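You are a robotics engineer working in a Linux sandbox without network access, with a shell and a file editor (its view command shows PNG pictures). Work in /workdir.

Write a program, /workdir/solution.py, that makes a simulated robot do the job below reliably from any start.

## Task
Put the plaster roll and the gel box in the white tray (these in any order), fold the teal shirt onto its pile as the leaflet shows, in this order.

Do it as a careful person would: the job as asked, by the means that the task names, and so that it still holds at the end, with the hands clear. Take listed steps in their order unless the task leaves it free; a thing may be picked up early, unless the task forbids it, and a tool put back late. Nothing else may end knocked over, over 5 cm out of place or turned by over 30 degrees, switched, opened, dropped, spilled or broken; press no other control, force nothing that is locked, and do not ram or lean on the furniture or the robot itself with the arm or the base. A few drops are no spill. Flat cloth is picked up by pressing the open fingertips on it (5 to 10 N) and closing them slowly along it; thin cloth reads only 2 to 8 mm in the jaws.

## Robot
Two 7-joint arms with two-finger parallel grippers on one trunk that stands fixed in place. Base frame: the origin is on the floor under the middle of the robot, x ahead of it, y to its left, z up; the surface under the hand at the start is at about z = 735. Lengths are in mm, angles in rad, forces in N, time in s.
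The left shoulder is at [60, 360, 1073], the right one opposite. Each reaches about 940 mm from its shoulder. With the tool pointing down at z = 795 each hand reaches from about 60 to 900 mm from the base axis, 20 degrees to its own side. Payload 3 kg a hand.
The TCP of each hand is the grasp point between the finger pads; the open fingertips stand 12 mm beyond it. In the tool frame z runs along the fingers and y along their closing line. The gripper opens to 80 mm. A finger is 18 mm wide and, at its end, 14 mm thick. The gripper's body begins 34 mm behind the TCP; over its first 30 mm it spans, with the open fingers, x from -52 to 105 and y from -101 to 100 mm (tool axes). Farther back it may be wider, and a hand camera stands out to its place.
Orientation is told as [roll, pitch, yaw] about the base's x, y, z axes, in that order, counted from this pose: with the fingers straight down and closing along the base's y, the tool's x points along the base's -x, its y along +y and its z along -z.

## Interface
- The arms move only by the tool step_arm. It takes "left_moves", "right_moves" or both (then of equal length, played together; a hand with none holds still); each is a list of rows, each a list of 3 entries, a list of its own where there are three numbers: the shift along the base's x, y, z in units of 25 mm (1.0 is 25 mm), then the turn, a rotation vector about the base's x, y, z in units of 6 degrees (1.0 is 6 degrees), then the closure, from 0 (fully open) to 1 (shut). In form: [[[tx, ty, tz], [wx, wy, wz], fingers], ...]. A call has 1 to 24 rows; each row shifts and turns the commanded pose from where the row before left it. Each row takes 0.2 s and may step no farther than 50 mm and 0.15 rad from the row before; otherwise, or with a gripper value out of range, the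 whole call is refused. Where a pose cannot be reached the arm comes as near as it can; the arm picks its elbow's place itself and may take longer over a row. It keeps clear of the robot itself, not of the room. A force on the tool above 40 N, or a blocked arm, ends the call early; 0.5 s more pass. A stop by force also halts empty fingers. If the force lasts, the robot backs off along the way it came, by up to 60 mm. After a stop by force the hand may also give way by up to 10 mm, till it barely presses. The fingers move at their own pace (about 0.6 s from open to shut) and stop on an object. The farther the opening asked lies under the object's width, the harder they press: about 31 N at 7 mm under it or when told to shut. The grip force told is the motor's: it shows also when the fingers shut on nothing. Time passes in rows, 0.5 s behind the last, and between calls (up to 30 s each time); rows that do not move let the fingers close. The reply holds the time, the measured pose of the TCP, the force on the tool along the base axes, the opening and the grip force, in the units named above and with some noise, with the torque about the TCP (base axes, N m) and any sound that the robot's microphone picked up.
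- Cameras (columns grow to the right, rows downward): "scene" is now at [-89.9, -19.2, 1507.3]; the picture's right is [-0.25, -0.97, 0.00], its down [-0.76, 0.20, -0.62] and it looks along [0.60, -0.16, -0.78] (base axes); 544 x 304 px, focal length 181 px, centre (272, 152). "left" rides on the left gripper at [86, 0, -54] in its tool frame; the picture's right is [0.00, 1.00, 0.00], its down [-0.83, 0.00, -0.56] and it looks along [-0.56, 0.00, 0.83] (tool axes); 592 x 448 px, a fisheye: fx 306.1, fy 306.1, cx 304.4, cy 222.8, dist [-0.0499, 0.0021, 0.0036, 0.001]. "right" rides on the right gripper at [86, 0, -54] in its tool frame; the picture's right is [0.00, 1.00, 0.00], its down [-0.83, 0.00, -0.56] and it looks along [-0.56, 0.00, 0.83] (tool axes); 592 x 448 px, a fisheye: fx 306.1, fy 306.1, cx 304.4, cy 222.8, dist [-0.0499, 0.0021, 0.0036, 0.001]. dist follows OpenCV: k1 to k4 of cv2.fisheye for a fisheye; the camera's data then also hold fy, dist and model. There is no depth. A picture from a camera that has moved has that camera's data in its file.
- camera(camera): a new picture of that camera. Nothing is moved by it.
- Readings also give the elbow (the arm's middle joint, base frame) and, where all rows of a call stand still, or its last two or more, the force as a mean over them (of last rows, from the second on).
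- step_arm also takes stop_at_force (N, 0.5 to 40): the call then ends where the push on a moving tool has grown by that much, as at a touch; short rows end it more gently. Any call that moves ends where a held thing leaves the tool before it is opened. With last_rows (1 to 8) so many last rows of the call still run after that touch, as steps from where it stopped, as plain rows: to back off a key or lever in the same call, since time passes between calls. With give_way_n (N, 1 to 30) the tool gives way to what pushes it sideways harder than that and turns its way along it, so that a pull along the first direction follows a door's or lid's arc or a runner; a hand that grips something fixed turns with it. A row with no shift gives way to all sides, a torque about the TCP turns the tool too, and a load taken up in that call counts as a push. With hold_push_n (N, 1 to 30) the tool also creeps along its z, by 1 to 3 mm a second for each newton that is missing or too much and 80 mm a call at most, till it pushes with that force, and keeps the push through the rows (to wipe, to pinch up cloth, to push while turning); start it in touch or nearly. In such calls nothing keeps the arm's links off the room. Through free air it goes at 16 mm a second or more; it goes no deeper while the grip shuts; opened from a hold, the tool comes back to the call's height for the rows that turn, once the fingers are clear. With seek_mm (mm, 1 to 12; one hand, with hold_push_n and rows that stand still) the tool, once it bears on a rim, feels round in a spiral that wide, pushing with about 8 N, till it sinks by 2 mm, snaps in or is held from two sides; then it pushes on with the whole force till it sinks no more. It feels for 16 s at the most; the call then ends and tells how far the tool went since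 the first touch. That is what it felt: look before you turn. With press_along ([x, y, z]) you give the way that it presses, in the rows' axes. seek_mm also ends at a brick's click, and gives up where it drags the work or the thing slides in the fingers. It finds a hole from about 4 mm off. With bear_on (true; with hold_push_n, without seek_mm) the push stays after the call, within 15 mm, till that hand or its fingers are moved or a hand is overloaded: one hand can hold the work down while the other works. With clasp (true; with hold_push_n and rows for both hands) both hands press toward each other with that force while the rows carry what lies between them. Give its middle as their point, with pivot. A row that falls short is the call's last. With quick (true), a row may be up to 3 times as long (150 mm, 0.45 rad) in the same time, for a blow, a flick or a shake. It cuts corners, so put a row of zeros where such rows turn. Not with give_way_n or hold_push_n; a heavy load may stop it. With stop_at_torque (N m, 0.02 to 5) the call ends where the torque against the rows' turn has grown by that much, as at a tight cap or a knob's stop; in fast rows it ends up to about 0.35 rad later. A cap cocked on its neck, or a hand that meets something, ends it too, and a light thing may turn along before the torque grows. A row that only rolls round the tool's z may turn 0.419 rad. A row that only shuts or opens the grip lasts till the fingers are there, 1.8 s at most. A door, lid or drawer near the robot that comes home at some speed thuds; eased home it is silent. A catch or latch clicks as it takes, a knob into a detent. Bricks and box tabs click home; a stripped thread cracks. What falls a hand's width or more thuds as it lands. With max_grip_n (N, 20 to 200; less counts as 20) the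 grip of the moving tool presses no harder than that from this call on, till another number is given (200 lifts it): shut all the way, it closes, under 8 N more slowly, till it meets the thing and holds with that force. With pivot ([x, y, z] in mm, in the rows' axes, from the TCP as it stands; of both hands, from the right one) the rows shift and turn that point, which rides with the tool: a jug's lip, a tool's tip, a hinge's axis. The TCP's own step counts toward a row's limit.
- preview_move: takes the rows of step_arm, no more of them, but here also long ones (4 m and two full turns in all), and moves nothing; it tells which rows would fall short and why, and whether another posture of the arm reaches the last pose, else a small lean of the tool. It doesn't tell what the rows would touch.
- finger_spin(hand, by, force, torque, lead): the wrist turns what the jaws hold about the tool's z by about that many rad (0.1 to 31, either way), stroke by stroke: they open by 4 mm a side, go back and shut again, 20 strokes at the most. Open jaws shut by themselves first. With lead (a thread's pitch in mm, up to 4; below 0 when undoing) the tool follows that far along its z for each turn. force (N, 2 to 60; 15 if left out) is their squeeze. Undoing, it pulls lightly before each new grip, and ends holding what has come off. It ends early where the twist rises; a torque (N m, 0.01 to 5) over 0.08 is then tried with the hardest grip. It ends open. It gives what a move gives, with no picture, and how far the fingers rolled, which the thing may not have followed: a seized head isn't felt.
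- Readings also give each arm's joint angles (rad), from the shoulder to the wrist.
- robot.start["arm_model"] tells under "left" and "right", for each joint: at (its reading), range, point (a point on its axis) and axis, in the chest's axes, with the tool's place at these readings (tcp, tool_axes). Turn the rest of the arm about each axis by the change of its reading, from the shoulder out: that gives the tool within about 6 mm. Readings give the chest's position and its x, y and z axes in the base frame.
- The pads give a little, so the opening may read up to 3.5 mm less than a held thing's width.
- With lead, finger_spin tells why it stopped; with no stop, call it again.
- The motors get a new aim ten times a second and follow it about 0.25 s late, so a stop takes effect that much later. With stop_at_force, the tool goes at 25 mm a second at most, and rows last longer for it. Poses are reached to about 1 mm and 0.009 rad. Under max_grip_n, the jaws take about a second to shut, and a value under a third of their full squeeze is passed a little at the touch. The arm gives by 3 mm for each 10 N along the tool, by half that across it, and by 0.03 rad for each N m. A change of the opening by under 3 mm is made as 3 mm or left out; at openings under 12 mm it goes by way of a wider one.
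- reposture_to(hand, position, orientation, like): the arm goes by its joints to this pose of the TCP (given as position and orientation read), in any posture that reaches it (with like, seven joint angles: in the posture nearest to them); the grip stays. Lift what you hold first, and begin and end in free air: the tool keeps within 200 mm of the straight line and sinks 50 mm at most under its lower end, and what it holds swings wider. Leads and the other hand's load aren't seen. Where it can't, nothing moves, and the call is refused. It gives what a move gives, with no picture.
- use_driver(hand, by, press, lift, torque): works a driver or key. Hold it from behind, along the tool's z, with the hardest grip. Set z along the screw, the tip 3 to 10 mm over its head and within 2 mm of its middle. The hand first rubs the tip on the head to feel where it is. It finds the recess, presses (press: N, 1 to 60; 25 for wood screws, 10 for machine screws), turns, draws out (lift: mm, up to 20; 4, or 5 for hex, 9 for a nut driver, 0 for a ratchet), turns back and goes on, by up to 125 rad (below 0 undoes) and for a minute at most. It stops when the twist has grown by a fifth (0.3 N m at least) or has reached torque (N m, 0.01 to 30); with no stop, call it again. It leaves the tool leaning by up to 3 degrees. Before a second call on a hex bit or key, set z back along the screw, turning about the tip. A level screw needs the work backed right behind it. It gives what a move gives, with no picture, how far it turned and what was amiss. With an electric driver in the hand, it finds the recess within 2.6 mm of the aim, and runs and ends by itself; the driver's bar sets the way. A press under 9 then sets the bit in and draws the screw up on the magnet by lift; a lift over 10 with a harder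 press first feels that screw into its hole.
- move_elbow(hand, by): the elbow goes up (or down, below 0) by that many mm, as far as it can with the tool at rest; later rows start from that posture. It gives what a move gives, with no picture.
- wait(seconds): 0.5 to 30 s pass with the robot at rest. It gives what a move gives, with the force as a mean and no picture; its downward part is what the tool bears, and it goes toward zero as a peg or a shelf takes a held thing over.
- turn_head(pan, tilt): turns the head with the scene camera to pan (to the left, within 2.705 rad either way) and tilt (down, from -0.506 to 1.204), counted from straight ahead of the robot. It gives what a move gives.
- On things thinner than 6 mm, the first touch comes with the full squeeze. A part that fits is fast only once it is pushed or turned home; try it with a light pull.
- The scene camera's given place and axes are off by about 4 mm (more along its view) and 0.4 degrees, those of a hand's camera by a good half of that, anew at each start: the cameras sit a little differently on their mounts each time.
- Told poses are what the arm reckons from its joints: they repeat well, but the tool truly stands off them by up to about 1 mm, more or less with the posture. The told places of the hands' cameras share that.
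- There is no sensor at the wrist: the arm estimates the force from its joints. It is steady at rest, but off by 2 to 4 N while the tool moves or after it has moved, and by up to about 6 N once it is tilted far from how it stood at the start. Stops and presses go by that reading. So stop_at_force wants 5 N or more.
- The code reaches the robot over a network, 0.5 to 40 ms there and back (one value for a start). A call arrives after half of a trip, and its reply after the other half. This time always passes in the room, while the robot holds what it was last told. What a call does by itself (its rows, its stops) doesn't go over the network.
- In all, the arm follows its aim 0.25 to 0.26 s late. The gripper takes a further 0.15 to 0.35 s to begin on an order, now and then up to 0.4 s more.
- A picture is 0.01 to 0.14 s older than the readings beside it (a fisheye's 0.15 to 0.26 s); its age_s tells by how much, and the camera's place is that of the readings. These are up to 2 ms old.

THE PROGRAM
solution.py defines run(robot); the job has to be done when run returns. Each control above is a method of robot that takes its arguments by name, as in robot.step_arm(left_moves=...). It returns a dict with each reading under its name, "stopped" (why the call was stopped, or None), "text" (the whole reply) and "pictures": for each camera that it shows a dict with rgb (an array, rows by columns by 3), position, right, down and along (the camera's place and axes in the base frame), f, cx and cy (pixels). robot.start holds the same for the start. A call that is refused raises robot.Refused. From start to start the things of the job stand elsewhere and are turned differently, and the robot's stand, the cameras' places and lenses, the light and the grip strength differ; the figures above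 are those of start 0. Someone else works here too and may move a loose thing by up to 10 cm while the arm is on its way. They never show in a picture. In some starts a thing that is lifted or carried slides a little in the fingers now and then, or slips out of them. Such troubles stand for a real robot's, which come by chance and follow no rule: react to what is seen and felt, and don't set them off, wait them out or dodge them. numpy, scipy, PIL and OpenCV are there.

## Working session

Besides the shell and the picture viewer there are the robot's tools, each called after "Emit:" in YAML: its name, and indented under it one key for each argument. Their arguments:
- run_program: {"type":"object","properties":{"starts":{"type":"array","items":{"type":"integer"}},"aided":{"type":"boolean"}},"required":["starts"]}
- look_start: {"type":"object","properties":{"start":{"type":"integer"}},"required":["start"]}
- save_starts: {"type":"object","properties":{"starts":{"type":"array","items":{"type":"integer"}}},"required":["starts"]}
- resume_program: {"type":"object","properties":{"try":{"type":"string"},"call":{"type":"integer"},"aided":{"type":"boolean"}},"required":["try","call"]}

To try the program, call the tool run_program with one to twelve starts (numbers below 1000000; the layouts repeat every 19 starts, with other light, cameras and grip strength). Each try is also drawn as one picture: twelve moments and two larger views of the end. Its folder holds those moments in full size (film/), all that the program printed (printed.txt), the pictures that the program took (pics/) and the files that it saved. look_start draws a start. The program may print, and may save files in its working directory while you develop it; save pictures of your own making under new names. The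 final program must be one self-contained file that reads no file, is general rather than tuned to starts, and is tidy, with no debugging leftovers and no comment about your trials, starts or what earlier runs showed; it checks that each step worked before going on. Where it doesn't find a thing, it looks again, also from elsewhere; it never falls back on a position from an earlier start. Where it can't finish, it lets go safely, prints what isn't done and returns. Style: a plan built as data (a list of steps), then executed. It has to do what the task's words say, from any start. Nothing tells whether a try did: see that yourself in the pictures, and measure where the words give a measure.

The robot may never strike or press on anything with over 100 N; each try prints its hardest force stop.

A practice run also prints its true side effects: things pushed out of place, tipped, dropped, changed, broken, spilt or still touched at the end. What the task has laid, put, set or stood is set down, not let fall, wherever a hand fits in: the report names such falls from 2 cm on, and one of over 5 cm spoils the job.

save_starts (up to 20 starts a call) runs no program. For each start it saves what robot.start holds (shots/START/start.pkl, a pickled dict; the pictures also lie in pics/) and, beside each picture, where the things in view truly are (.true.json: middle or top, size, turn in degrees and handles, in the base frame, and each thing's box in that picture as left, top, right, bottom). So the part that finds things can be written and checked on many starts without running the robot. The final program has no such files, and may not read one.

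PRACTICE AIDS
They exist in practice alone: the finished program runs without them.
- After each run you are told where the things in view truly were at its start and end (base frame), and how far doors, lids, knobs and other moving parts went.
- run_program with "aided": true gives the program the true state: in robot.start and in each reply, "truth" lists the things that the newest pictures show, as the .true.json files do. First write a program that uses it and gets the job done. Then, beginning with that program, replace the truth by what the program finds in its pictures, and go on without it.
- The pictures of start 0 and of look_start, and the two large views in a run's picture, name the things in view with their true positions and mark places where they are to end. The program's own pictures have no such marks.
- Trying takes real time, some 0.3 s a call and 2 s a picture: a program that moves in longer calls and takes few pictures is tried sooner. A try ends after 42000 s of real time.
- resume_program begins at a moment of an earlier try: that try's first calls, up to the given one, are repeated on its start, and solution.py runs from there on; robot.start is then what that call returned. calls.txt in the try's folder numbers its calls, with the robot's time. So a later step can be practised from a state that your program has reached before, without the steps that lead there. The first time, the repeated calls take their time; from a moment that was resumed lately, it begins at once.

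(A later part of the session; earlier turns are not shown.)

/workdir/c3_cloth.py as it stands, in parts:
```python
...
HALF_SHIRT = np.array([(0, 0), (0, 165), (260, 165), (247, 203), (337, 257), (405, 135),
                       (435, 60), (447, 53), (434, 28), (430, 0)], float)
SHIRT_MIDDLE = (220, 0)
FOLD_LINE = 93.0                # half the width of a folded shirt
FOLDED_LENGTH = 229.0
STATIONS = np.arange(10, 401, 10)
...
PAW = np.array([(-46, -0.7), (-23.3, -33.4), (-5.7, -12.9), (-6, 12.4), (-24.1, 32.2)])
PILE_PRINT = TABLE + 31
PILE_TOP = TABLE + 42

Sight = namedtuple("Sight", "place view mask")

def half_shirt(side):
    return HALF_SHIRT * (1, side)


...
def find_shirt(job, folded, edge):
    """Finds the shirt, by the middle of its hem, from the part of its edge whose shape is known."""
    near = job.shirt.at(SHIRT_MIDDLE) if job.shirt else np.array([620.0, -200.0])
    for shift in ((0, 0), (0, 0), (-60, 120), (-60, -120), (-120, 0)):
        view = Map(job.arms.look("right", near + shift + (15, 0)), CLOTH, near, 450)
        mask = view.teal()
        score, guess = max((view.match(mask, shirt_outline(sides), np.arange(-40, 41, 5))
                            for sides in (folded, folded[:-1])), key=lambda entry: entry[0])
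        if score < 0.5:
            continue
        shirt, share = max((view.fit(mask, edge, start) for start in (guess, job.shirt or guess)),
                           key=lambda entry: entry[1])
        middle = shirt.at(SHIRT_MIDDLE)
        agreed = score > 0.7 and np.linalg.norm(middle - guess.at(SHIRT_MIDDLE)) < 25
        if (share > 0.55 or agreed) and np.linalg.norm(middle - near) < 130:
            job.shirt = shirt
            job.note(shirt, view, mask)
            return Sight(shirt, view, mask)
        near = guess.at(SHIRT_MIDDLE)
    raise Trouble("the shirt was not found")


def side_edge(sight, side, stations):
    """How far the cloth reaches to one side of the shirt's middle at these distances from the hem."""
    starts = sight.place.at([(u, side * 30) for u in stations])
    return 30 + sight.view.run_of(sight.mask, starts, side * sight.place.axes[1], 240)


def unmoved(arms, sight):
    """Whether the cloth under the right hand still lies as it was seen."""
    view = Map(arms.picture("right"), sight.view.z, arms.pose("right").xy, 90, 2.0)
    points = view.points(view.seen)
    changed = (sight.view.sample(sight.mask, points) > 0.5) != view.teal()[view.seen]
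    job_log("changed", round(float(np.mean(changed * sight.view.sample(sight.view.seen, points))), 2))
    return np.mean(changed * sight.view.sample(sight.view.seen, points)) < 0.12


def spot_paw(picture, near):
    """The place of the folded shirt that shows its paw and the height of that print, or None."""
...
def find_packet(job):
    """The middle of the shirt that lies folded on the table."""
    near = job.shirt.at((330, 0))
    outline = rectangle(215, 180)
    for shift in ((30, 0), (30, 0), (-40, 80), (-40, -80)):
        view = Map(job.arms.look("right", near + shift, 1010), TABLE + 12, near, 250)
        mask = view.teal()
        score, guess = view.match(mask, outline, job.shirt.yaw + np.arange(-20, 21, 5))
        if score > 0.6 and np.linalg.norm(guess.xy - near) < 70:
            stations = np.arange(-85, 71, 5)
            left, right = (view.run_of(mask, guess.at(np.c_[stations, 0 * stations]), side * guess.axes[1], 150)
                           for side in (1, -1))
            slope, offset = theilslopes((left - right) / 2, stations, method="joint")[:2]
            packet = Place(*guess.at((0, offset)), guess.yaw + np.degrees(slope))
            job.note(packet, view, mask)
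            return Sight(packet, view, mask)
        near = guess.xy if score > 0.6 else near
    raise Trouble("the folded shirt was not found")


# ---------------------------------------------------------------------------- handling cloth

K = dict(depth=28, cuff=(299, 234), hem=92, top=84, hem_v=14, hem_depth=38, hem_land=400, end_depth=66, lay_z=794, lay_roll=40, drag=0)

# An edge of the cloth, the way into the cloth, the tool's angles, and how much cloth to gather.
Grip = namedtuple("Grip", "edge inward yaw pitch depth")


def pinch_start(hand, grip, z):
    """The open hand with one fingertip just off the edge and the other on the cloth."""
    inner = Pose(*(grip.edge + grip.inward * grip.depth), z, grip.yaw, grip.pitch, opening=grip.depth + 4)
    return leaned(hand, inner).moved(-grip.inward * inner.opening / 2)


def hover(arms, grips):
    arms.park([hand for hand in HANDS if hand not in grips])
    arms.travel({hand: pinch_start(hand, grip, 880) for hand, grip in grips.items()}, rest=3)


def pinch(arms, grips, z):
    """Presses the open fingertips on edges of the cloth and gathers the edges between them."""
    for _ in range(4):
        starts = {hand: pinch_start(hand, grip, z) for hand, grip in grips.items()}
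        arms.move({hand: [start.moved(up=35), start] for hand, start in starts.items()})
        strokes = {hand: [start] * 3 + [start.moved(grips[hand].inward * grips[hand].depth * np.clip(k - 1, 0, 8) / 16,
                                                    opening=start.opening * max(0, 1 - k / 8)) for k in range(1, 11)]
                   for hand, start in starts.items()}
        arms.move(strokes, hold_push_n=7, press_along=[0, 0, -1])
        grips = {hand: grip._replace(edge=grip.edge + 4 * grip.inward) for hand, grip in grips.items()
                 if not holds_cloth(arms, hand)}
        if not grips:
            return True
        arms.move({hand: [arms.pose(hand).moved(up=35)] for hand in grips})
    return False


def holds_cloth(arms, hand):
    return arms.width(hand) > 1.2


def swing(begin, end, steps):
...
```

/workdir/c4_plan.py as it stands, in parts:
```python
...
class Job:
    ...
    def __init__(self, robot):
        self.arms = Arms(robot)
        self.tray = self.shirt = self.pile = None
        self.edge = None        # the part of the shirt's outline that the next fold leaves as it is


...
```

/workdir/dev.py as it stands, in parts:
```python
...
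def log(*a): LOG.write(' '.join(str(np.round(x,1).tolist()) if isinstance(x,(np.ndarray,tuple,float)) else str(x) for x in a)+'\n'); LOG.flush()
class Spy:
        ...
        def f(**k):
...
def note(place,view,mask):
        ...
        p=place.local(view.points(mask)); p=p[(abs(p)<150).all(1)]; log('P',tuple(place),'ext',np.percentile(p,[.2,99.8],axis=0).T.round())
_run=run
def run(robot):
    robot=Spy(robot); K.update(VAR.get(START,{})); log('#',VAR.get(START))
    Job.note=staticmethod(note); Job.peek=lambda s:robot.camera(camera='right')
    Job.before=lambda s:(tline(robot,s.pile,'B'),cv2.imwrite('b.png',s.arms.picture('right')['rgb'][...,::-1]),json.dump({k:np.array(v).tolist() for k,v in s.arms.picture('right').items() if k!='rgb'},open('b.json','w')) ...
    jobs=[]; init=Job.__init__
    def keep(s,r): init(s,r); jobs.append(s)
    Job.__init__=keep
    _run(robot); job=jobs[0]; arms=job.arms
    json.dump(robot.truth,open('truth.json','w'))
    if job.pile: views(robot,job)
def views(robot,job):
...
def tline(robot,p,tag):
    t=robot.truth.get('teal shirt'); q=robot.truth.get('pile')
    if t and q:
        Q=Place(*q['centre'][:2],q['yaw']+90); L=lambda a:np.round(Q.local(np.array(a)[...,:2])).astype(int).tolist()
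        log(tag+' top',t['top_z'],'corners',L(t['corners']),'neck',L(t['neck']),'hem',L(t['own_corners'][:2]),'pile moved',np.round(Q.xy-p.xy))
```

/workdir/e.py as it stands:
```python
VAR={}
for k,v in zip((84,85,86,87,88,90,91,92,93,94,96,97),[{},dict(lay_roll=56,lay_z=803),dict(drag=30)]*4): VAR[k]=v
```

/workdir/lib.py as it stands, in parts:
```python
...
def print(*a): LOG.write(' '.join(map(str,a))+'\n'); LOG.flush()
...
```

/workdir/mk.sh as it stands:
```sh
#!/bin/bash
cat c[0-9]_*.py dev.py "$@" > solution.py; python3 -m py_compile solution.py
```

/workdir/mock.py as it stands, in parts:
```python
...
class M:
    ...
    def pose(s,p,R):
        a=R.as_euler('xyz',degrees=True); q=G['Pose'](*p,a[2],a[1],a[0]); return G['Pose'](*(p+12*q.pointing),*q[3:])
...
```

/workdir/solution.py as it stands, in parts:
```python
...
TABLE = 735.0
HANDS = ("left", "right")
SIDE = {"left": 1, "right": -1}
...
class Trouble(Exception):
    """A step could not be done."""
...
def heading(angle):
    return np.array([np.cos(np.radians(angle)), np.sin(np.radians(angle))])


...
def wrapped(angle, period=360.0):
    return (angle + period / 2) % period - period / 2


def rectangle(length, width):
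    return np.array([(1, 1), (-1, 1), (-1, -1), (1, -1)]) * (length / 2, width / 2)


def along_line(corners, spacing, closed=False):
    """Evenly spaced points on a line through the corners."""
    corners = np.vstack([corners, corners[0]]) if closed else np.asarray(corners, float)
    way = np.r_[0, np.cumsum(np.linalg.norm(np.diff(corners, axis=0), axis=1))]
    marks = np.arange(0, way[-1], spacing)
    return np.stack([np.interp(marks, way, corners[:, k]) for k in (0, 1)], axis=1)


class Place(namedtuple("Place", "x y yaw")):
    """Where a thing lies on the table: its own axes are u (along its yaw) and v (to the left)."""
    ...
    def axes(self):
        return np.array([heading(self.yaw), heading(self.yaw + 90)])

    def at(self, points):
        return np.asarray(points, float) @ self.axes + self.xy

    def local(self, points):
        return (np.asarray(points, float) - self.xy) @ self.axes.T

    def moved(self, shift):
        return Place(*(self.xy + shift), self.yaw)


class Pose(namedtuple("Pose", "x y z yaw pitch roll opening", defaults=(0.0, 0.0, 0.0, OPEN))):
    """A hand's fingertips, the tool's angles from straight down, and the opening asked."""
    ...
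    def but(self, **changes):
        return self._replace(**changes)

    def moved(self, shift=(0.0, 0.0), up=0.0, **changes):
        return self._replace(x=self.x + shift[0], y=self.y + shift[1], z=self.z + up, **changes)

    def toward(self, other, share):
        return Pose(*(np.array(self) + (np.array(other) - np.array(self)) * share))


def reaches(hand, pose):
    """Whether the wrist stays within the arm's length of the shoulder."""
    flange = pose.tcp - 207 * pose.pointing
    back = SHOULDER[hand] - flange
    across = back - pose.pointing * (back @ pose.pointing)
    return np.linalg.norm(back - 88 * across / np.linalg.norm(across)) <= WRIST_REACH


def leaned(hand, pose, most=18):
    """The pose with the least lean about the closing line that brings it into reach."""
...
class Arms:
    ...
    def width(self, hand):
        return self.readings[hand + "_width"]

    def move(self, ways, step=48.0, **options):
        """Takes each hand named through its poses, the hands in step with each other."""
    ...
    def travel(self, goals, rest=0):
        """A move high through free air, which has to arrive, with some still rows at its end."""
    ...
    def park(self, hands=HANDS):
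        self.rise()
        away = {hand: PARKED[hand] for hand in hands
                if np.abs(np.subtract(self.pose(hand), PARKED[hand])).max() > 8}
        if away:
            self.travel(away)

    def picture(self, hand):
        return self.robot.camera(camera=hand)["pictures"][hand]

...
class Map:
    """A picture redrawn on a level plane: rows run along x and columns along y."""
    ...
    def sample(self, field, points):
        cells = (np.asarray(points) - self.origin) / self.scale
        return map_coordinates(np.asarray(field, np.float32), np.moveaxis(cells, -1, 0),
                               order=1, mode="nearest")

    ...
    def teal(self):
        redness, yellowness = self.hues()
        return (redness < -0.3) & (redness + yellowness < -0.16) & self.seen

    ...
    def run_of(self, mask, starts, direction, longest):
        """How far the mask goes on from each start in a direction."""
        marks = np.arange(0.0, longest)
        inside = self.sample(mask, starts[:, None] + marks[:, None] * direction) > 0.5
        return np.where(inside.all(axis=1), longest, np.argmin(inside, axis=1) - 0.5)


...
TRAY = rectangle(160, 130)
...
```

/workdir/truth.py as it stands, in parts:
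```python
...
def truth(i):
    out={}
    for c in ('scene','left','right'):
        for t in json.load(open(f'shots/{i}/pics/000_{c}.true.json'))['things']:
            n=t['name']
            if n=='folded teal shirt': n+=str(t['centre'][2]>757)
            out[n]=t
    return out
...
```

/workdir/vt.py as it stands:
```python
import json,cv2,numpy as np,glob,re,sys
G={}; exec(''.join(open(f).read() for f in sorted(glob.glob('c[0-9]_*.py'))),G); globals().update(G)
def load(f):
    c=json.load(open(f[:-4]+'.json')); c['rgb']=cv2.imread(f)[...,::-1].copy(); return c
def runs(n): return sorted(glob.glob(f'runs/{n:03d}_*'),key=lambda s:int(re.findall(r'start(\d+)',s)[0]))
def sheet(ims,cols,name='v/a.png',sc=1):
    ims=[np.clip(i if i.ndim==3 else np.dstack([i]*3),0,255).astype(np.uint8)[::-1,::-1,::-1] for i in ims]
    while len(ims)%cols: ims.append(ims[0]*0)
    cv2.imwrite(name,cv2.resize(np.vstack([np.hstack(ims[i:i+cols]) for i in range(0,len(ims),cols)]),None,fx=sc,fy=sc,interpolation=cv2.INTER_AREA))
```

View /workdir/v/a.png

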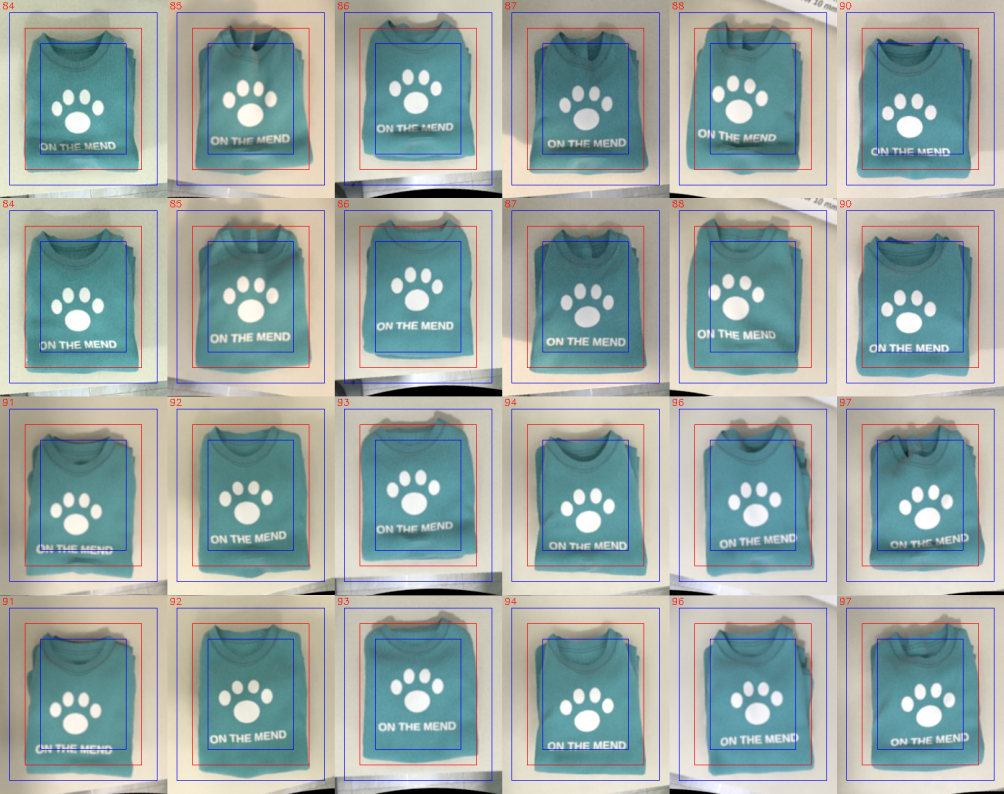

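```bash
cd /workdir
grep -B4 -A3 "^! 145.2" runs/016_start91/log.txt | grep -v '^Z' | cut -c1-150; grep -B2 -A2 "^! 63.2" runs/016_start96/log.txt | cut -c1-170; grep -hE "^changed" runs/01[456]_*/log.txt | sort | uniq -c | tr '\n' ' '; F=1 S=85,88,92,96,84,97 SC=.75 python3 top.py 16
```

```text
  m 138.8 3 r[653,-92,764] F[2,1,2] w69.7 q[0.2,0.8,0.2,-0.3,-1.0] real 1505
  m 142.3 13 r[685,-91,755] F[-2,0,5] w9.7 q[0.2,0.9,0.2,-0.3,-1.0] real 1675
W 9.7
  m 145.2 12 r[828,-91,999] F[1,1,-1] w9.7 q[0.2,1.2,0.4,-0.1,-1.3] real 1855
! 145.2 right hand out of reac row 12 (row 12: the arm is stretched; short by 12.0 mm and 0.035 rad)
  m 150.8 24 r[720,-496,1010] F[2,2,1] w9.0 q[0.1,0.3,-0.3,0.2,1.1] real 2564
  m 152.3 5 r[712,-530,1011] F[0,1,0] w9.0 q[0.1,0.3,-0.3,0.2,1.3] real 2686
  m 63.2 13 l[744,-95,752] F[-2,-1,6] w2.9 q[0.6,1.5,0.2,-0.5,1.3] r[451,-160,751] F[0,1,6] w2.9 q[0.4,0.5,-0.1,-1.7,2.0] real 288
W 2.9 2.9
! 63.2 left hand out of reach row 12 (row 12: the arm is stretched; short by 0.0 mm and 0.0 rad)
  m 67.6 19 l[717,-144,755] F[1,0,3] w2.9 q[0.6,1.3,0.2,-0.3,0.2] r[430,-95,756] F[2,1,1] w2.9 q[0.5,0.5,-0.0,-1.4,1.9] real 497
  m 69.6 7 l[687,-193,801] F[0,0,-1] w39.8 q[0.6,1.2,0.2,-0.3,0.3] r[429,-152,806] F[1,2,0] w40.1 q[0.4,0.3,-0.0,-1.3,1.6] real 558
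    144 changed 0.0 
```

View /workdir/v/a.png

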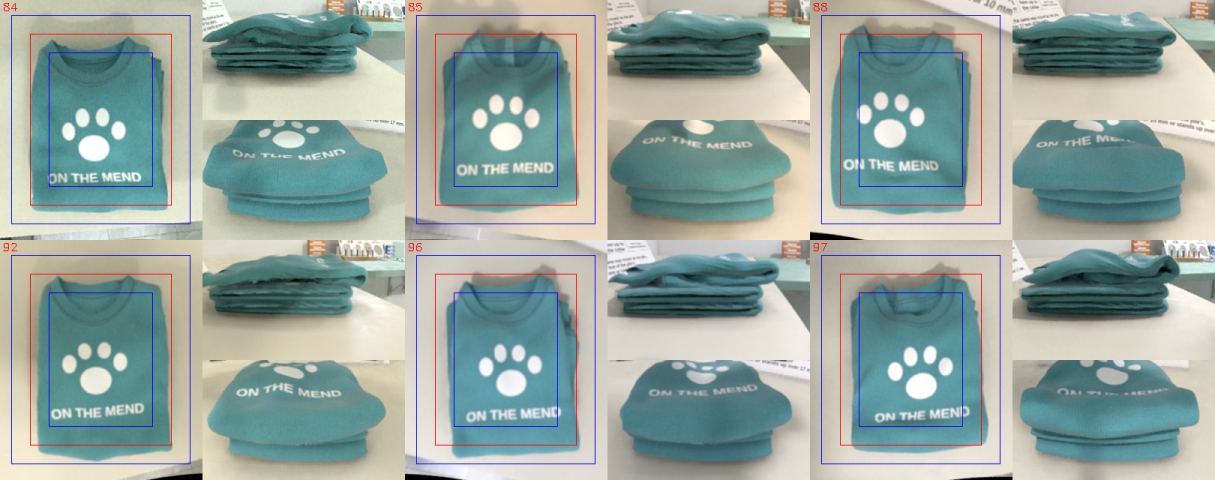

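```bash
cd /workdir && for d in runs/016_*; do echo "${d#*_start} $(grep -hE '^(pile|over|top)' $d/log.txt | tr -d ',\n') $(python3 -c "
import json;q=json.load(open('$d/truth.json'))['pile'];print(q['centre'][:2],q['yaw']+90)")"; done; sed -n '/^def lay_on_pile/,$p' c3_cloth.py
```

```text
84 pile [502.5 -579.7 -5.0] 768.3over [499.2 -579.8 -4.5 764.7]top [5.7 8.2 1.2 799.9] [500.0, -582.0] -5.0
85 pile [549.3 -679.3 8.9] 770.2over [547.9 -677.3 9.2 767.4]top [23.6 -0.7 -0.9 809.9] [550.0, -680.0] 9.0
86 pile [553.0 -590.8 -4.7] 765.3over [547.1 -592.6 -4.5 764.0]top [16.9 -0.5 -2.2 794.0] [529.0, -590.0] -4.0
87 pile [503.3 -598.7 -5.1] 765.8over [497.8 -598.3 -4.7 765.0]top [12.5 -4.7 -1.2 801.9] [502.0, -600.0] -5.0
88 pile [532.9 -653.9 13.6] 771.5over [534.0 -654.3 14.0 768.2]top [27.5 18.7 -3.1 814.4] [536.0, -660.0] 14.0
90 pile [513.3 -548.8 -6.3] 768.7over [512.9 -550.6 -5.8 765.4]top [2.4 14.3 0.1 806.8] [512.0, -553.0] -6.0
91 pile [566.1 -508.9 -8.3] 760.3over [563.0 -515.1 -8.0 758.8]top [-4.5 9.7 -2.0 788.9] [563.0, -511.0] -8.0
92 pile [510.7 -669.0 -13.3] 763.3over [509.4 -668.3 -12.8 761.5]top [20.2 7.8 1.2 799.8] [513.0, -670.0] -14.0
93 pile [495.0 -728.8 -3.4] 765.0over [496.6 -728.0 -3.0 763.1]top [19.9 3.3 1.8 798.2] [480.0, -728.0] -2.0
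94 pile [620.1 -598.3 -7.7] 764.3over [615.6 -597.2 -7.5 762.4]top [3.8 -1.5 0.9 800.9] [620.0, -598.0] -8.0
96 pile [554.7 -724.7 12.8] 764.1over [551.1 -722.0 13.4 761.9]top [16.9 -2.2 2.3 789.9] [556.0, -722.0] 13.0
97 pile [530.8 -564.4 -10.1] 767.6over [527.5 -562.1 -9.8 766.1]top [9.3 -9.8 3.8 801.9] [530.0, -563.0] -10.0
def lay_on_pile(job):
    """Lets the hanging shirt down on the pile, collar first, and draws the hand back from it."""
    arms, pile = job.arms, job.pile
    hang = 252 - K["end_depth"]
    over = Pose(*pile.at((150, 0)), 1000, pile.yaw - 90, 0, 15, 0)
    arms.move({"right": [over] * 4})
    found = spot_paw(arms.picture("right"), pile.xy)
    job_log("over", found and (*found[0], found[1]))
    if found and np.linalg.norm(found[0].xy - pile.xy) > 15:
        pile = job.pile = found[0]
    way = [Pose(*pile.at((u, 0)), z, pile.yaw - 90, 0, roll, 0) for u, z, roll in (
        (150, 762 + hang, 15), (105 + K["drag"], 757 + hang, 20), (158 + K["drag"] - hang, K["lay_z"] + 20, K["lay_roll"] - 3),
        (115 + K["drag"] - hang, K["lay_z"] + 2, K["lay_roll"]), (115 - hang, K["lay_z"], K["lay_roll"]))]
    arms.move({"right": way}, step=22)
    job.peek()
    back = -pile.axes[0]
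    arms.move({"right": [way[-1].moved(back * away, up, opening=opening) for opening, away, up in
                         ((12, 2, 2), (24, 5, 5), (24, 12, 6), (24, 26, 8), (24, 45, 14), (24, 50, 100))]})
    arms.move({"right": [arms.pose("right").moved(-100 * back, 70, roll=0)]})


def turn_onto_pile(job):
    """Lifts the folded shirt by its fold, turns it over and lays it on the pile."""
    arms = job.arms
    for attempt in range(4):
        sight = find_packet(job)
        packet, forward = sight.place, sight.place.axes[0]
        back = np.median(sight.view.run_of(sight.mask, packet.at([(0, v) for v in range(-20, 21, 5)]), -forward, 200))
        grips = {"right": Grip(packet.at((-back, 0)), forward, packet.yaw + 90, 0, K["end_depth"])}
        hover(arms, grips)
        if not unmoved(arms, sight) and attempt < 2:
            continue
        if not pinch(arms, grips, TABLE + 16):
            drop_pinch(arms)
            continue
        held = arms.pose("right")
        way = [held.moved(3 * forward, 10), held.moved(90 * forward, 150), held.moved(150 * forward).but(z=1000)]
        if not arms.move({"right": [leaned("right", pose) for pose in way]}, step=30) or not holds_cloth(arms, "right"):
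            drop_pinch(arms)
            continue
        lay_on_pile(job)
        return
    raise Trouble("the folded shirt could not be lifted")


def smooth(job):
    """Presses lightly on the shirt and parts the fingers across it, at the collar and at the fold."""
    arms = job.arms
    found = find_paw(job, job.pile.xy)
    job.before()
    top = found[0] if found else job.pile
    across = job.pile.local(top.xy)[1]
    for u, opening in K.get("spots", ((68, 26), (-88, 40))):
        spot = Pose(*job.pile.at((u, across)), PILE_TOP + 28, job.pile.yaw, opening=opening)
        arms.move({"right": [spot.moved(up=50), spot]})
        arms.move({"right": [spot] * 5 + [spot.toward(spot.but(opening=76), k / 6) for k in range(1, 7)]},
                  hold_push_n=5, press_along=[0, 0, -1])
        arms.move({"right": [arms.pose("right").but(z=PILE_TOP + 80)]})


def check_pile(job):
    """The print on top has to be higher than the pile's was, and in line with it."""
    found = find_paw(job, job.pile.xy)
    job_log("top", found and (*job.pile.local(found[0].xy), wrapped(found[0].yaw - job.pile.yaw), found[1]))
    if not found or found[1] < PILE_PRINT + 15:
        raise Trouble("the shirt does not show its print on top of the pile")
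    if np.abs(job.pile.local(found[0].xy)).max() > 25 or abs(wrapped(found[0].yaw - job.pile.yaw)) > 12:
        raise Trouble("the shirt does not lie square on the pile")
```

```bash
cd /workdir && cp c3_cloth.py old_c3_run16.txt && python3 - <<'E'
s=open('c3_cloth.py').read()
def rep(a,b):
    global s
    assert s.count(a)==1,(s.count(a),a); s=s.replace(a,b)
rep("            job.note(shirt, view, mask)\n","")
rep("            job.note(packet, view, mask)\n","")
rep('''    job_log("changed", round(float(np.mean(changed * sight.view.sample(sight.view.seen, points))), 2))
''','')
rep('''PILE_PRINT = TABLE + 31
PILE_TOP = TABLE + 42
''','''PILE_PRINT = TABLE + 31
PILE_TOP = TABLE + 42
NEAT = 25.0                     # how far a folded shirt's edges may lie from the pile's
''')
rep('''FOLD_LINE = 93.0                # half the width of a folded shirt
''','''FOLD_LINE = 94.0                # half the width of a folded shirt
''')
rep('''    raise Trouble("the folded shirt was not found")
''','''    raise Trouble("the folded shirt was not found")


def end_of(sight, way):
    """How far the folded shirt reaches from its middle toward the collar (1) or the fold (-1)."""
    starts = sight.place.at([(0, v) for v in range(-20, 21, 5)])
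    return np.median(sight.view.run_of(sight.mask, starts, way * sight.place.axes[0], 240))
''')
s=s[:s.index('# ---------------------------------------------------------------------------- handling cloth')]+'''# ---------------------------------------------------------------------------- handling cloth

# An edge of the cloth, the way into the cloth, the tool's angles, and how much cloth to gather.
Grip = namedtuple("Grip", "edge inward yaw pitch depth")

PRESS = {"hold_push_n": 7, "press_along": [0, 0, -1]}

# Letting go of a gathered edge, row by row: the opening, how far it is stroked flat, and the lift.
SIDE_RELEASE = ((12, 0, 0), (26, 0, 1), (40, 0, 2), (40, 10, 4), (40, 22, 6), (40, 34, 9), (40, 40, 50))
HEM_RELEASE = ((12, 0, 0), (26, 0, 0), (40, 0, 0), (40, 10, 0), (40, 22, 1), (40, 34, 2), (40, 46, 5), (40, 48, 50))


def holds_cloth(arms, hand):
    return arms.width(hand) > 1.2


def pinch_end(hand, grip, z):
    """The hand where its fingers meet."""
    return leaned(hand, Pose(*(grip.edge + grip.inward * grip.depth), z, grip.yaw, grip.pitch, opening=0))


def pinch_start(hand, grip, z):
    """The open hand with one fingertip just off the edge and the other on the cloth."""
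    opening = grip.depth + 4
    return pinch_end(hand, grip, z).moved(-grip.inward * opening / 2, opening=opening)


def pinch_stroke(start, grip):
    """Poses that settle, then close the fingers while the inner one stays where it is."""
    return [start] * 3 + [start.moved(grip.inward * grip.depth * np.clip(k - 1, 0, 8) / 16,
                                      opening=start.opening * max(0, 1 - k / 8)) for k in range(1, 11)]


def hover(arms, grips):
    arms.park([hand for hand in HANDS if hand not in grips])
    arms.travel({hand: pinch_start(hand, grip, 880) for hand, grip in grips.items()}, rest=3)


def pinch(arms, grips, z):
    """Presses the open fingertips on edges of the cloth and gathers them.  Lets go if a hand gets none."""
    missing = grips
    for _ in range(4):
        starts = {hand: pinch_start(hand, grip, z) for hand, grip in missing.items()}
        arms.move({hand: [start.moved(up=35), start] for hand, start in starts.items()})
        arms.move({hand: pinch_stroke(start, missing[hand]) for hand, start in starts.items()}, **PRESS)
        if any(arms.width(hand) > 14 for hand in missing):
            arms.move({hand: [arms.pose(hand)] * 3 for hand in missing})
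        missing = {hand: grip._replace(edge=grip.edge + 4 * grip.inward) for hand, grip in missing.items()
                   if not holds_cloth(arms, hand)}
        if not missing:
            return True
        arms.move({hand: [arms.pose(hand).moved(up=35)] for hand in missing})
    arms.move({hand: [arms.pose(hand).but(opening=40)] for hand in grips})
    arms.park()
    return False


def swing(begin, end, steps):
    """Poses on an arch that keeps the flap hanging slack over its fold."""
    apex = 0.425 * np.linalg.norm(end.xy - begin.xy)
    poses = []
    for k in range(1, steps + 1):
        share = k / steps if 2 * k <= steps else (1 - np.cos(np.pi * k / steps)) / 2
        off = abs(2 * share - 1)
        rise = 1 - off ** 1.3 if 2 * k <= steps else np.sqrt(1 - off ** 2)
        poses.append(begin.toward(end, share).moved(up=apex * rise))
    return poses


def fold_over(arms, grips, shift, landings, steps):
    """Draws the pinched shirt along by the shift and swings the pinched edge over to the landings."""
    ways = {}
    for hand, grip in grips.items():
        held = arms.pose(hand).moved(3 * grip.inward, 6)
        drawn = leaned(hand, held.moved(shift))
        drag = [held.toward(drawn, share) for share in np.linspace(0, 1, 2 + int(np.linalg.norm(shift) / 30))]
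        ways[hand] = drag + [leaned(hand, pose) for pose in swing(drawn, landings[hand], steps)]
    for _ in range(4):
        if arms.move(ways):
            return
        gaps = sum(cdist([arms.pose(hand)[:3]], np.array(way)[:, :3])[0] for hand, way in ways.items())
        ways = {hand: way[min(gaps.argmin() + 1, len(way) - 1):] for hand, way in ways.items()}
    raise Trouble("the hands could not swing the cloth over")


def release(arms, onward, rows):
    """Opens the fingers and strokes the gathered edges flat as the hands leave them."""
    arms.move({hand: [leaned(hand, arms.pose(hand).moved(way * (opening / 2 - 2 + stroke), up, opening=opening))
                      for opening, stroke, up in rows] for hand, way in onward.items()})
    arms.move({hand: [arms.pose(hand).moved((0, 40 * SIDE[hand]), 90)] for hand in onward})
    arms.park()


# ---------------------------------------------------------------------------- the side folds

CUFF = (299, 234)
CUFF_SLANT = 31
HEM_CORNER = (22, 165)
SIDE_GATHER = 28
LOOSE = 35.0                    # cloth this far beyond its fold line has not been folded in

# The folds run in a little toward the collar, so that the sleeves overlap and stiffen that end.
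TAPER = 1.3
# By side: how far inside its line a fold is aimed, and the slack that is left in the sleeve.
CREASE_INSET = {1: 2, -1: 4}
SLEEVE_SLACK = {1: 37, -1: 18}


def side_grip(sight, side, hand, point, slant, pitch):
    """A grip square to a slanting edge, or as nearly so as the hand can reach."""
    for turn in [*range(slant, slant // 2, -5), slant // 2]:
        yaw = sight.place.yaw + side * turn
        grip = Grip(sight.place.at(np.multiply(point, (1, side))), -side * heading(yaw + 90), yaw, pitch, SIDE_GATHER)
        if reaches(hand, pinch_end(hand, grip, TABLE)):
            break
    return grip


def side_grips(sight, side):
    """Grips on what lies beyond the fold line: the near hand takes the sleeve and the other the hem."""
    # The hand at the hem leans back from the other one, as far as the trunk leaves it room.
    lean = np.interp(sight.place.x, (380, 450), (-6, -18)) if side > 0 else -18
    parts = ((CUFF, CUFF_SLANT, 0, STATIONS[STATIONS > 230]), (HEM_CORNER, 0, lean, STATIONS[STATIONS < 130]))
    grips = {}
    for hand, (point, slant, pitch, stations) in zip(HANDS[::side], parts):
        reach = side_edge(sight, side, stations)
        if reach.max() < FOLD_LINE + LOOSE:
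            continue
        if abs(side_edge(sight, side, [point[0]])[0] - point[1]) > 12:
            point, slant = (max(20, stations[reach.argmax()]), reach.max()), 0
        grips[hand] = side_grip(sight, side, hand, point, slant, pitch)
    return grips


def side_landings(shirt, side, grips, shift):
    """Where the hands come down: their grips mirrored in the fold line of the shifted shirt."""
    crease = Place(*shirt.at((0, side * (FOLD_LINE - CREASE_INSET[side]))), shirt.yaw - side * TAPER)
    landings = {}
    for hand, grip in grips.items():
        u, v = crease.local(grip.edge + grip.inward * grip.depth)
        sleeve = SIDE[hand] == side
        spot = crease.at((u, side * SLEEVE_SLACK[side] * sleeve - v)) + shift
        z = TABLE + (15 if sleeve and side < 0 else 11)
        landings[hand] = Pose(*spot, z, 2 * shirt.yaw - grip.yaw, grip.pitch, opening=0)
    return landings


def shift_into_reach(job, grips):
    """How far to draw the spread shirt to the left so that the left hand reaches its part of both folds."""
    shirt = job.shirt
    room = shirt.local(job.tray.at(TRAY))[:, 1].min() - 175
    for leftward in np.arange(15, max(16, min(room, 170)), 5):
        shift = np.array([-min(20, leftward / 6), leftward])
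        corner = Pose(*(shirt.at(np.multiply(HEM_CORNER, (1, -1))) + shift - (0, 15)), TABLE, pitch=-18)
        landings = side_landings(shirt, 1, grips, shift - (0, 35))
        if reaches("left", corner) and all(reaches(hand, leaned(hand, pose, 14)) for hand, pose in landings.items()):
            break
    return shift


def fold_side(job, side):
    """Folds one side with its sleeve in, till nothing of it lies beyond the fold line."""
    arms = job.arms
    folded = [1] if side < 0 else []
    edge = job.edge if folded else along_line(half_shirt(-1), 6)
    for attempt in range(5):
        sight = find_shirt(job, folded, edge)
        grips = side_grips(sight, side)
        if not grips:
            straight = np.c_[STATIONS, side * side_edge(sight, side, STATIONS)]
            ends = along_line(HALF_SHIRT[:2] * 0.4, 6), along_line(HALF_SHIRT[6:], 6)
            job.edge = np.vstack([straight, *ends, *(part * (1, -1) for part in ends)])
            return
        hover(arms, grips)
        if "right" in grips and attempt < 2 and not unmoved(arms, sight):
            continue
        if not pinch(arms, grips, TABLE + 7):
            continue
        shift = np.zeros(2)
        if len(grips) == 2:
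            shift = shift_into_reach(job, grips) if side > 0 else -15 * sight.place.axes[1]
        landings = side_landings(sight.place, side, grips, shift)
        fold_over(arms, grips, shift, {hand: leaned(hand, pose) for hand, pose in landings.items()}, 10)
        release(arms, {hand: -side * heading(pose.yaw + 90) for hand, pose in landings.items()}, SIDE_RELEASE)
        job.shirt, folded = sight.place.moved(shift), [1, -1] if side < 0 else [1]
    raise Trouble("a side of the shirt would not stay folded in")


# ---------------------------------------------------------------------------- the hem

HEM_GATHER = 38
HEM_LANDING = 406               # from where the hem lay to the collar, less what the fold takes up


def hem_grips(sight):
    """Grips just inside both corners of the hem, and where they come down on the shoulders."""
    shirt, forward = sight.place, sight.place.axes[0]
    corners = {side: np.median(side_edge(sight, side, range(15, 46, 5))) for side in (1, -1)}
    shoulders = {side: np.median(side_edge(sight, side, range(360, 401, 5))) for side in (1, -1)}
    drift = (shoulders[1] - shoulders[-1] - corners[1] + corners[-1]) / 2
    grips, landings = {}, {}
    for hand, side in SIDE.items():
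        v, yaw = side * (corners[side] - 14), shirt.yaw - side * 90
        hem = 40 - np.median(sight.view.run_of(sight.mask, shirt.at([(40, v + k) for k in (-6, 0, 6)]), -forward, 80))
        grips[hand] = Grip(shirt.at((hem, v)), forward, yaw, -14, HEM_GATHER)
        landings[hand] = Pose(*shirt.at((HEM_LANDING - HEM_GATHER, v + drift)), TABLE + 17, yaw, -14, opening=0)
    return grips, landings


def fold_hem(job):
    """Both hands take the hem, draw the shirt into reach and lay the hem up to the collar."""
    arms = job.arms
    for attempt in range(4):
        sight = find_shirt(job, [1, -1], job.edge)
        forward = sight.place.axes[0]
        grips, landings = hem_grips(sight)
        for back in range(20, 201, 10):
            if all(reaches(hand, pose.moved((60 - back) * forward)) for hand, pose in landings.items()):
                break
        shift = -back * forward
        hover(arms, grips)
        if attempt < 2 and not unmoved(arms, sight):
            continue
        if not pinch(arms, grips, TABLE + 11):
            continue
        fold_over(arms, grips, shift, {hand: pose.moved(shift) for hand, pose in landings.items()}, 16)
        release(arms, dict.fromkeys(HANDS, forward), HEM_RELEASE)
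        job.shirt = sight.place.moved(shift)
        packet = find_packet(job)
        if end_of(packet, 1) + end_of(packet, -1) < FOLDED_LENGTH + 2 * NEAT:
            return
    raise Trouble("the hem would not stay folded up")


# ---------------------------------------------------------------------------- onto the pile

# A deep pinch doubles the fold over along its width, which keeps the hanging shirt from pleating.
FOLD_GATHER = 66
HANGING = 186                   # from the fingertips down to the collar
CARRY_HEIGHT = 1000.0
PRINT_AHEAD = 16                # a shirt laid like this shows its print so much nearer the collar end

# Leaving the laid fold, row by row: the opening, the way back and the lift.
PILE_RELEASE = ((12, 2, 2), (24, 5, 5), (24, 12, 6), (24, 26, 8), (24, 45, 14), (24, 50, 100))
# Where the laid shirt is smoothed, along the pile, and the opening that each stroke begins with.
SMOOTHING = ((86, 22), (60, 30), (-90, 40))


def find_pile(job):
    found = find_paw(job, job.pile.xy if job.pile else np.array([560.0, -600.0]))
    if not found:
        raise Trouble("the pile was not found")
    job.pile, job.print_height = found


def lift_by_fold(arms, forward):
    """Peels the pinched shirt off the table, going toward its collar as far as the arm reaches."""
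    held = arms.pose("right")
    high = held.but(z=CARRY_HEIGHT)
    ahead = next((far for far in range(150, 0, -10) if reaches("right", high.moved(far * forward))), 0)
    arms.move({"right": [held.moved(3 * forward, 10), held.moved(0.6 * ahead * forward, 150),
                         high.moved(ahead * forward)]}, step=30)


def way_down(pile, lean):
    """From over the pile's far edge: the collar trails onto it, then the fold is laid over toward the robot."""
    end = FOLDED_LENGTH / 2 - HANGING
    marks = ((150, CARRY_HEIGHT, 15), (150, PILE_TOP + HANGING - 15, 15), (105, PILE_TOP + HANGING - 20, 20),
             (end + 43, PILE_TOP + 46, lean - 3), (end, PILE_TOP + 28, lean), (end, PILE_TOP + 26, lean))
    return [Pose(*pile.at((u, 0)), z, pile.yaw - 90, 0, roll, 0) for u, z, roll in marks]


def lay_on_pile(job):
    """Turns the hanging shirt round and lets it down on the pile.  False if it has left the fingers."""
    arms = job.arms
    for lean in (56, 46, 36):
        over = way_down(job.pile, lean)[0]
        if not arms.move({"right": [over] * 4}):
            arms.travel({"right": over}, rest=3)
        if not holds_cloth(arms, "right"):
            return False
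        found = spot_paw(arms.picture("right"), job.pile.xy)
        if found and np.linalg.norm(found[0].xy - job.pile.xy) > 15:
            job.pile = found[0]
        way, forward = way_down(job.pile, lean)[1:], job.pile.axes[0]
        if arms.move({"right": way}, step=22):
            arms.move({"right": [way[-1].moved(-back * forward, up, opening=opening)
                                 for opening, back, up in PILE_RELEASE]})
            arms.move({"right": [arms.pose("right").moved(100 * forward, 70, roll=0)]})
            return True
    raise Trouble("the hand could not get down to the pile")


def turn_onto_pile(job):
    """Lifts the folded shirt by its fold, turns it over and lays it on the pile."""
    arms = job.arms
    for attempt in range(4):
        sight = find_packet(job)
        packet, forward = sight.place, sight.place.axes[0]
        grips = {"right": Grip(packet.at((-end_of(sight, -1), 0)), forward, packet.yaw + 90, 0, FOLD_GATHER)}
        hover(arms, grips)
        if attempt < 2 and not unmoved(arms, sight):
            continue
        if not pinch(arms, grips, TABLE + 16):
            continue
        lift_by_fold(arms, forward)
        if holds_cloth(arms, "right") and lay_on_pile(job):
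            return
    raise Trouble("the folded shirt would not stay in the fingers")


def smooth(job):
    """Presses lightly on the laid shirt and parts the fingers across it, at the collar and at the fold."""
    arms, pile = job.arms, job.pile
    found = find_paw(job, pile.xy)
    middle = np.clip(pile.local(found[0].xy)[1], -NEAT, NEAT) if found else 0.0
    for u, opening in SMOOTHING:
        spot = Pose(*pile.at((u, middle)), PILE_TOP + 28, pile.yaw, opening=opening)
        if arms.move({"right": [spot.moved(up=50), spot]}):
            stroke = [spot] * 5 + [spot.toward(spot.but(opening=76), k / 6) for k in range(1, 7)]
            arms.move({"right": stroke}, **{**PRESS, "hold_push_n": 5})
        arms.rise(["right"], PILE_TOP + 80)


def check_pile(job):
    """The print on top has to be higher than the pile's was and in line with it, with no cloth far outside."""
    pile = job.pile
    found = find_paw(job, pile.xy)
    if not found or found[1] < job.print_height + 12:
        raise Trouble("the shirt does not show its print on top of the pile")
    off = np.abs(pile.local(found[0].xy) - (PRINT_AHEAD, 0)).max()
    view = Map(job.arms.picture("right"), PILE_TOP + 10, pile.xy, 220)
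    outside = along_line(rectangle(FOLDED_LENGTH + 2 * NEAT, 2 * FOLD_LINE + 2 * NEAT), 4, closed=True)
    spilt = view.sample(view.teal(), pile.at(outside)).mean()
    if off > NEAT or spilt > 0.02 or abs(wrapped(found[0].yaw - pile.yaw)) > 10:
        raise Trouble("the shirt does not lie square on the pile")
'''
open('c3_cloth.py','w').write(s)
p=open('c4_plan.py').read()
p=p.replace('''        self.edge = None ''','''        self.print_height = None
        self.edge = None ''')
open('c4_plan.py','w').write(p)
d=open('dev.py').read()
a=d.index('_run=run'); b=d.index("    jobs=[];")
d=d[:a]+'''_run=run
def noted(f):
    def g(*a):
        s=f(*a); note(*s); return s
    return g
find_shirt=noted(find_shirt); find_packet=noted(find_packet); _fp=find_paw
def find_paw(job,near):
    r=_fp(job,near); log('paw',r and (*r[0],r[1])); job.pile and tline(job.arms.robot,job.pile,'B'); return r
def run(robot):
    robot=Spy(robot); globals().update(VAR.get(START,{})); log('#',VAR.get(START))
'''+d[b:]
open('dev.py','w').write(d)
E
echo "VAR={}" > e.py; ./mk.sh e.py; python3 mock.py $(seq 0 18); python3 -m pyflakes solution.py 2>&1 | head
```

```text
0 171s 7 28 [[-16, 95], [0, -15], [-80, 0]] {0: 73, 1: 41, 2: 50, 3: 109} 
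1 174s 7 28 [[-20, 165], [0, -15], [-90, 0]] {0: 64, 1: 35, 2: 50, 3: 110} 
2 170s 7 28 [[-2, 15], [0, -15], [-60, 0]] {0: 71, 1: 48, 2: 61, 3: 110} 
3 175s 7 28 [[-20, 125], [0, -15], [-110, 0]] {0: 61, 1: 30, 2: 18, 3: 109} 
4 172s 7 27 [[-16, 95], [0, -15], [-80, 0]] {0: 73, 1: 41, 2: 50, 3: 109} 
5 173s 7 28 [[-20, 130], [0, -15], [-110, 0]] {0: 61, 1: 31, 2: 18, 3: 109} 
6 173s 7 28 [[-20, 130], [0, -15], [-110, 0]] {0: 61, 1: 31, 2: 18, 3: 109} 
7 170s 7 28 [[-2, 15], [0, -15], [-60, 0]] {0: 71, 1: 48, 2: 61, 3: 110} 
8 170s 7 28 [[-14, 85], [0, -15], [-60, 0]] {0: 65, 1: 46, 2: 60, 3: 109} 
9 172s 7 28 [[-20, 165], [0, -15], [-90, 0]] {0: 64, 1: 35, 2: 49, 3: 109} 
10 168s 7 27 [[-16, 95], [0, -15], [-80, 0]] {0: 73, 1: 41, 2: 50, 3: 109} 
11 171s 7 28 [[-14, 85], [0, -15], [-60, 0]] {0: 65, 1: 46, 2: 60, 3: 109} 
12 171s 7 28 [[-14, 85], [0, -15], [-60, 0]] {0: 65, 1: 46, 2: 60, 3: 109} 
13 180s 7 31 [[-2, 15], [0, -15], [-30, 0]] {0: 71, 1: 43, 2: 67, 3: 110} 
14 169s 7 28 [[-2, 15], [0, -15], [-60, 0]] {0: 71, 1: 48, 2: 61, 3: 110} 
15 171s 7 28 [[-8, 50], [0, -15], [-80, 0]] {0: 74, 1: 39, 2: 46, 3: 110} 
16 174s 7 28 [[-20, 130], [0, -15], [-60, 0]] {0: 58, 1: 47, 2: 61, 3: 109} 
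17 170s 7 28 [[-20, 130], [0, -15], [-60, 0]] {0: 58, 1: 47, 2: 61, 3: 109} 
18 175s 7 28 [[-19, 115], [0, -15], [-120, 0]] {0: 61, 1: 26, 2: 18, 3: 110} 
python3.13: No module named pyflakes
```

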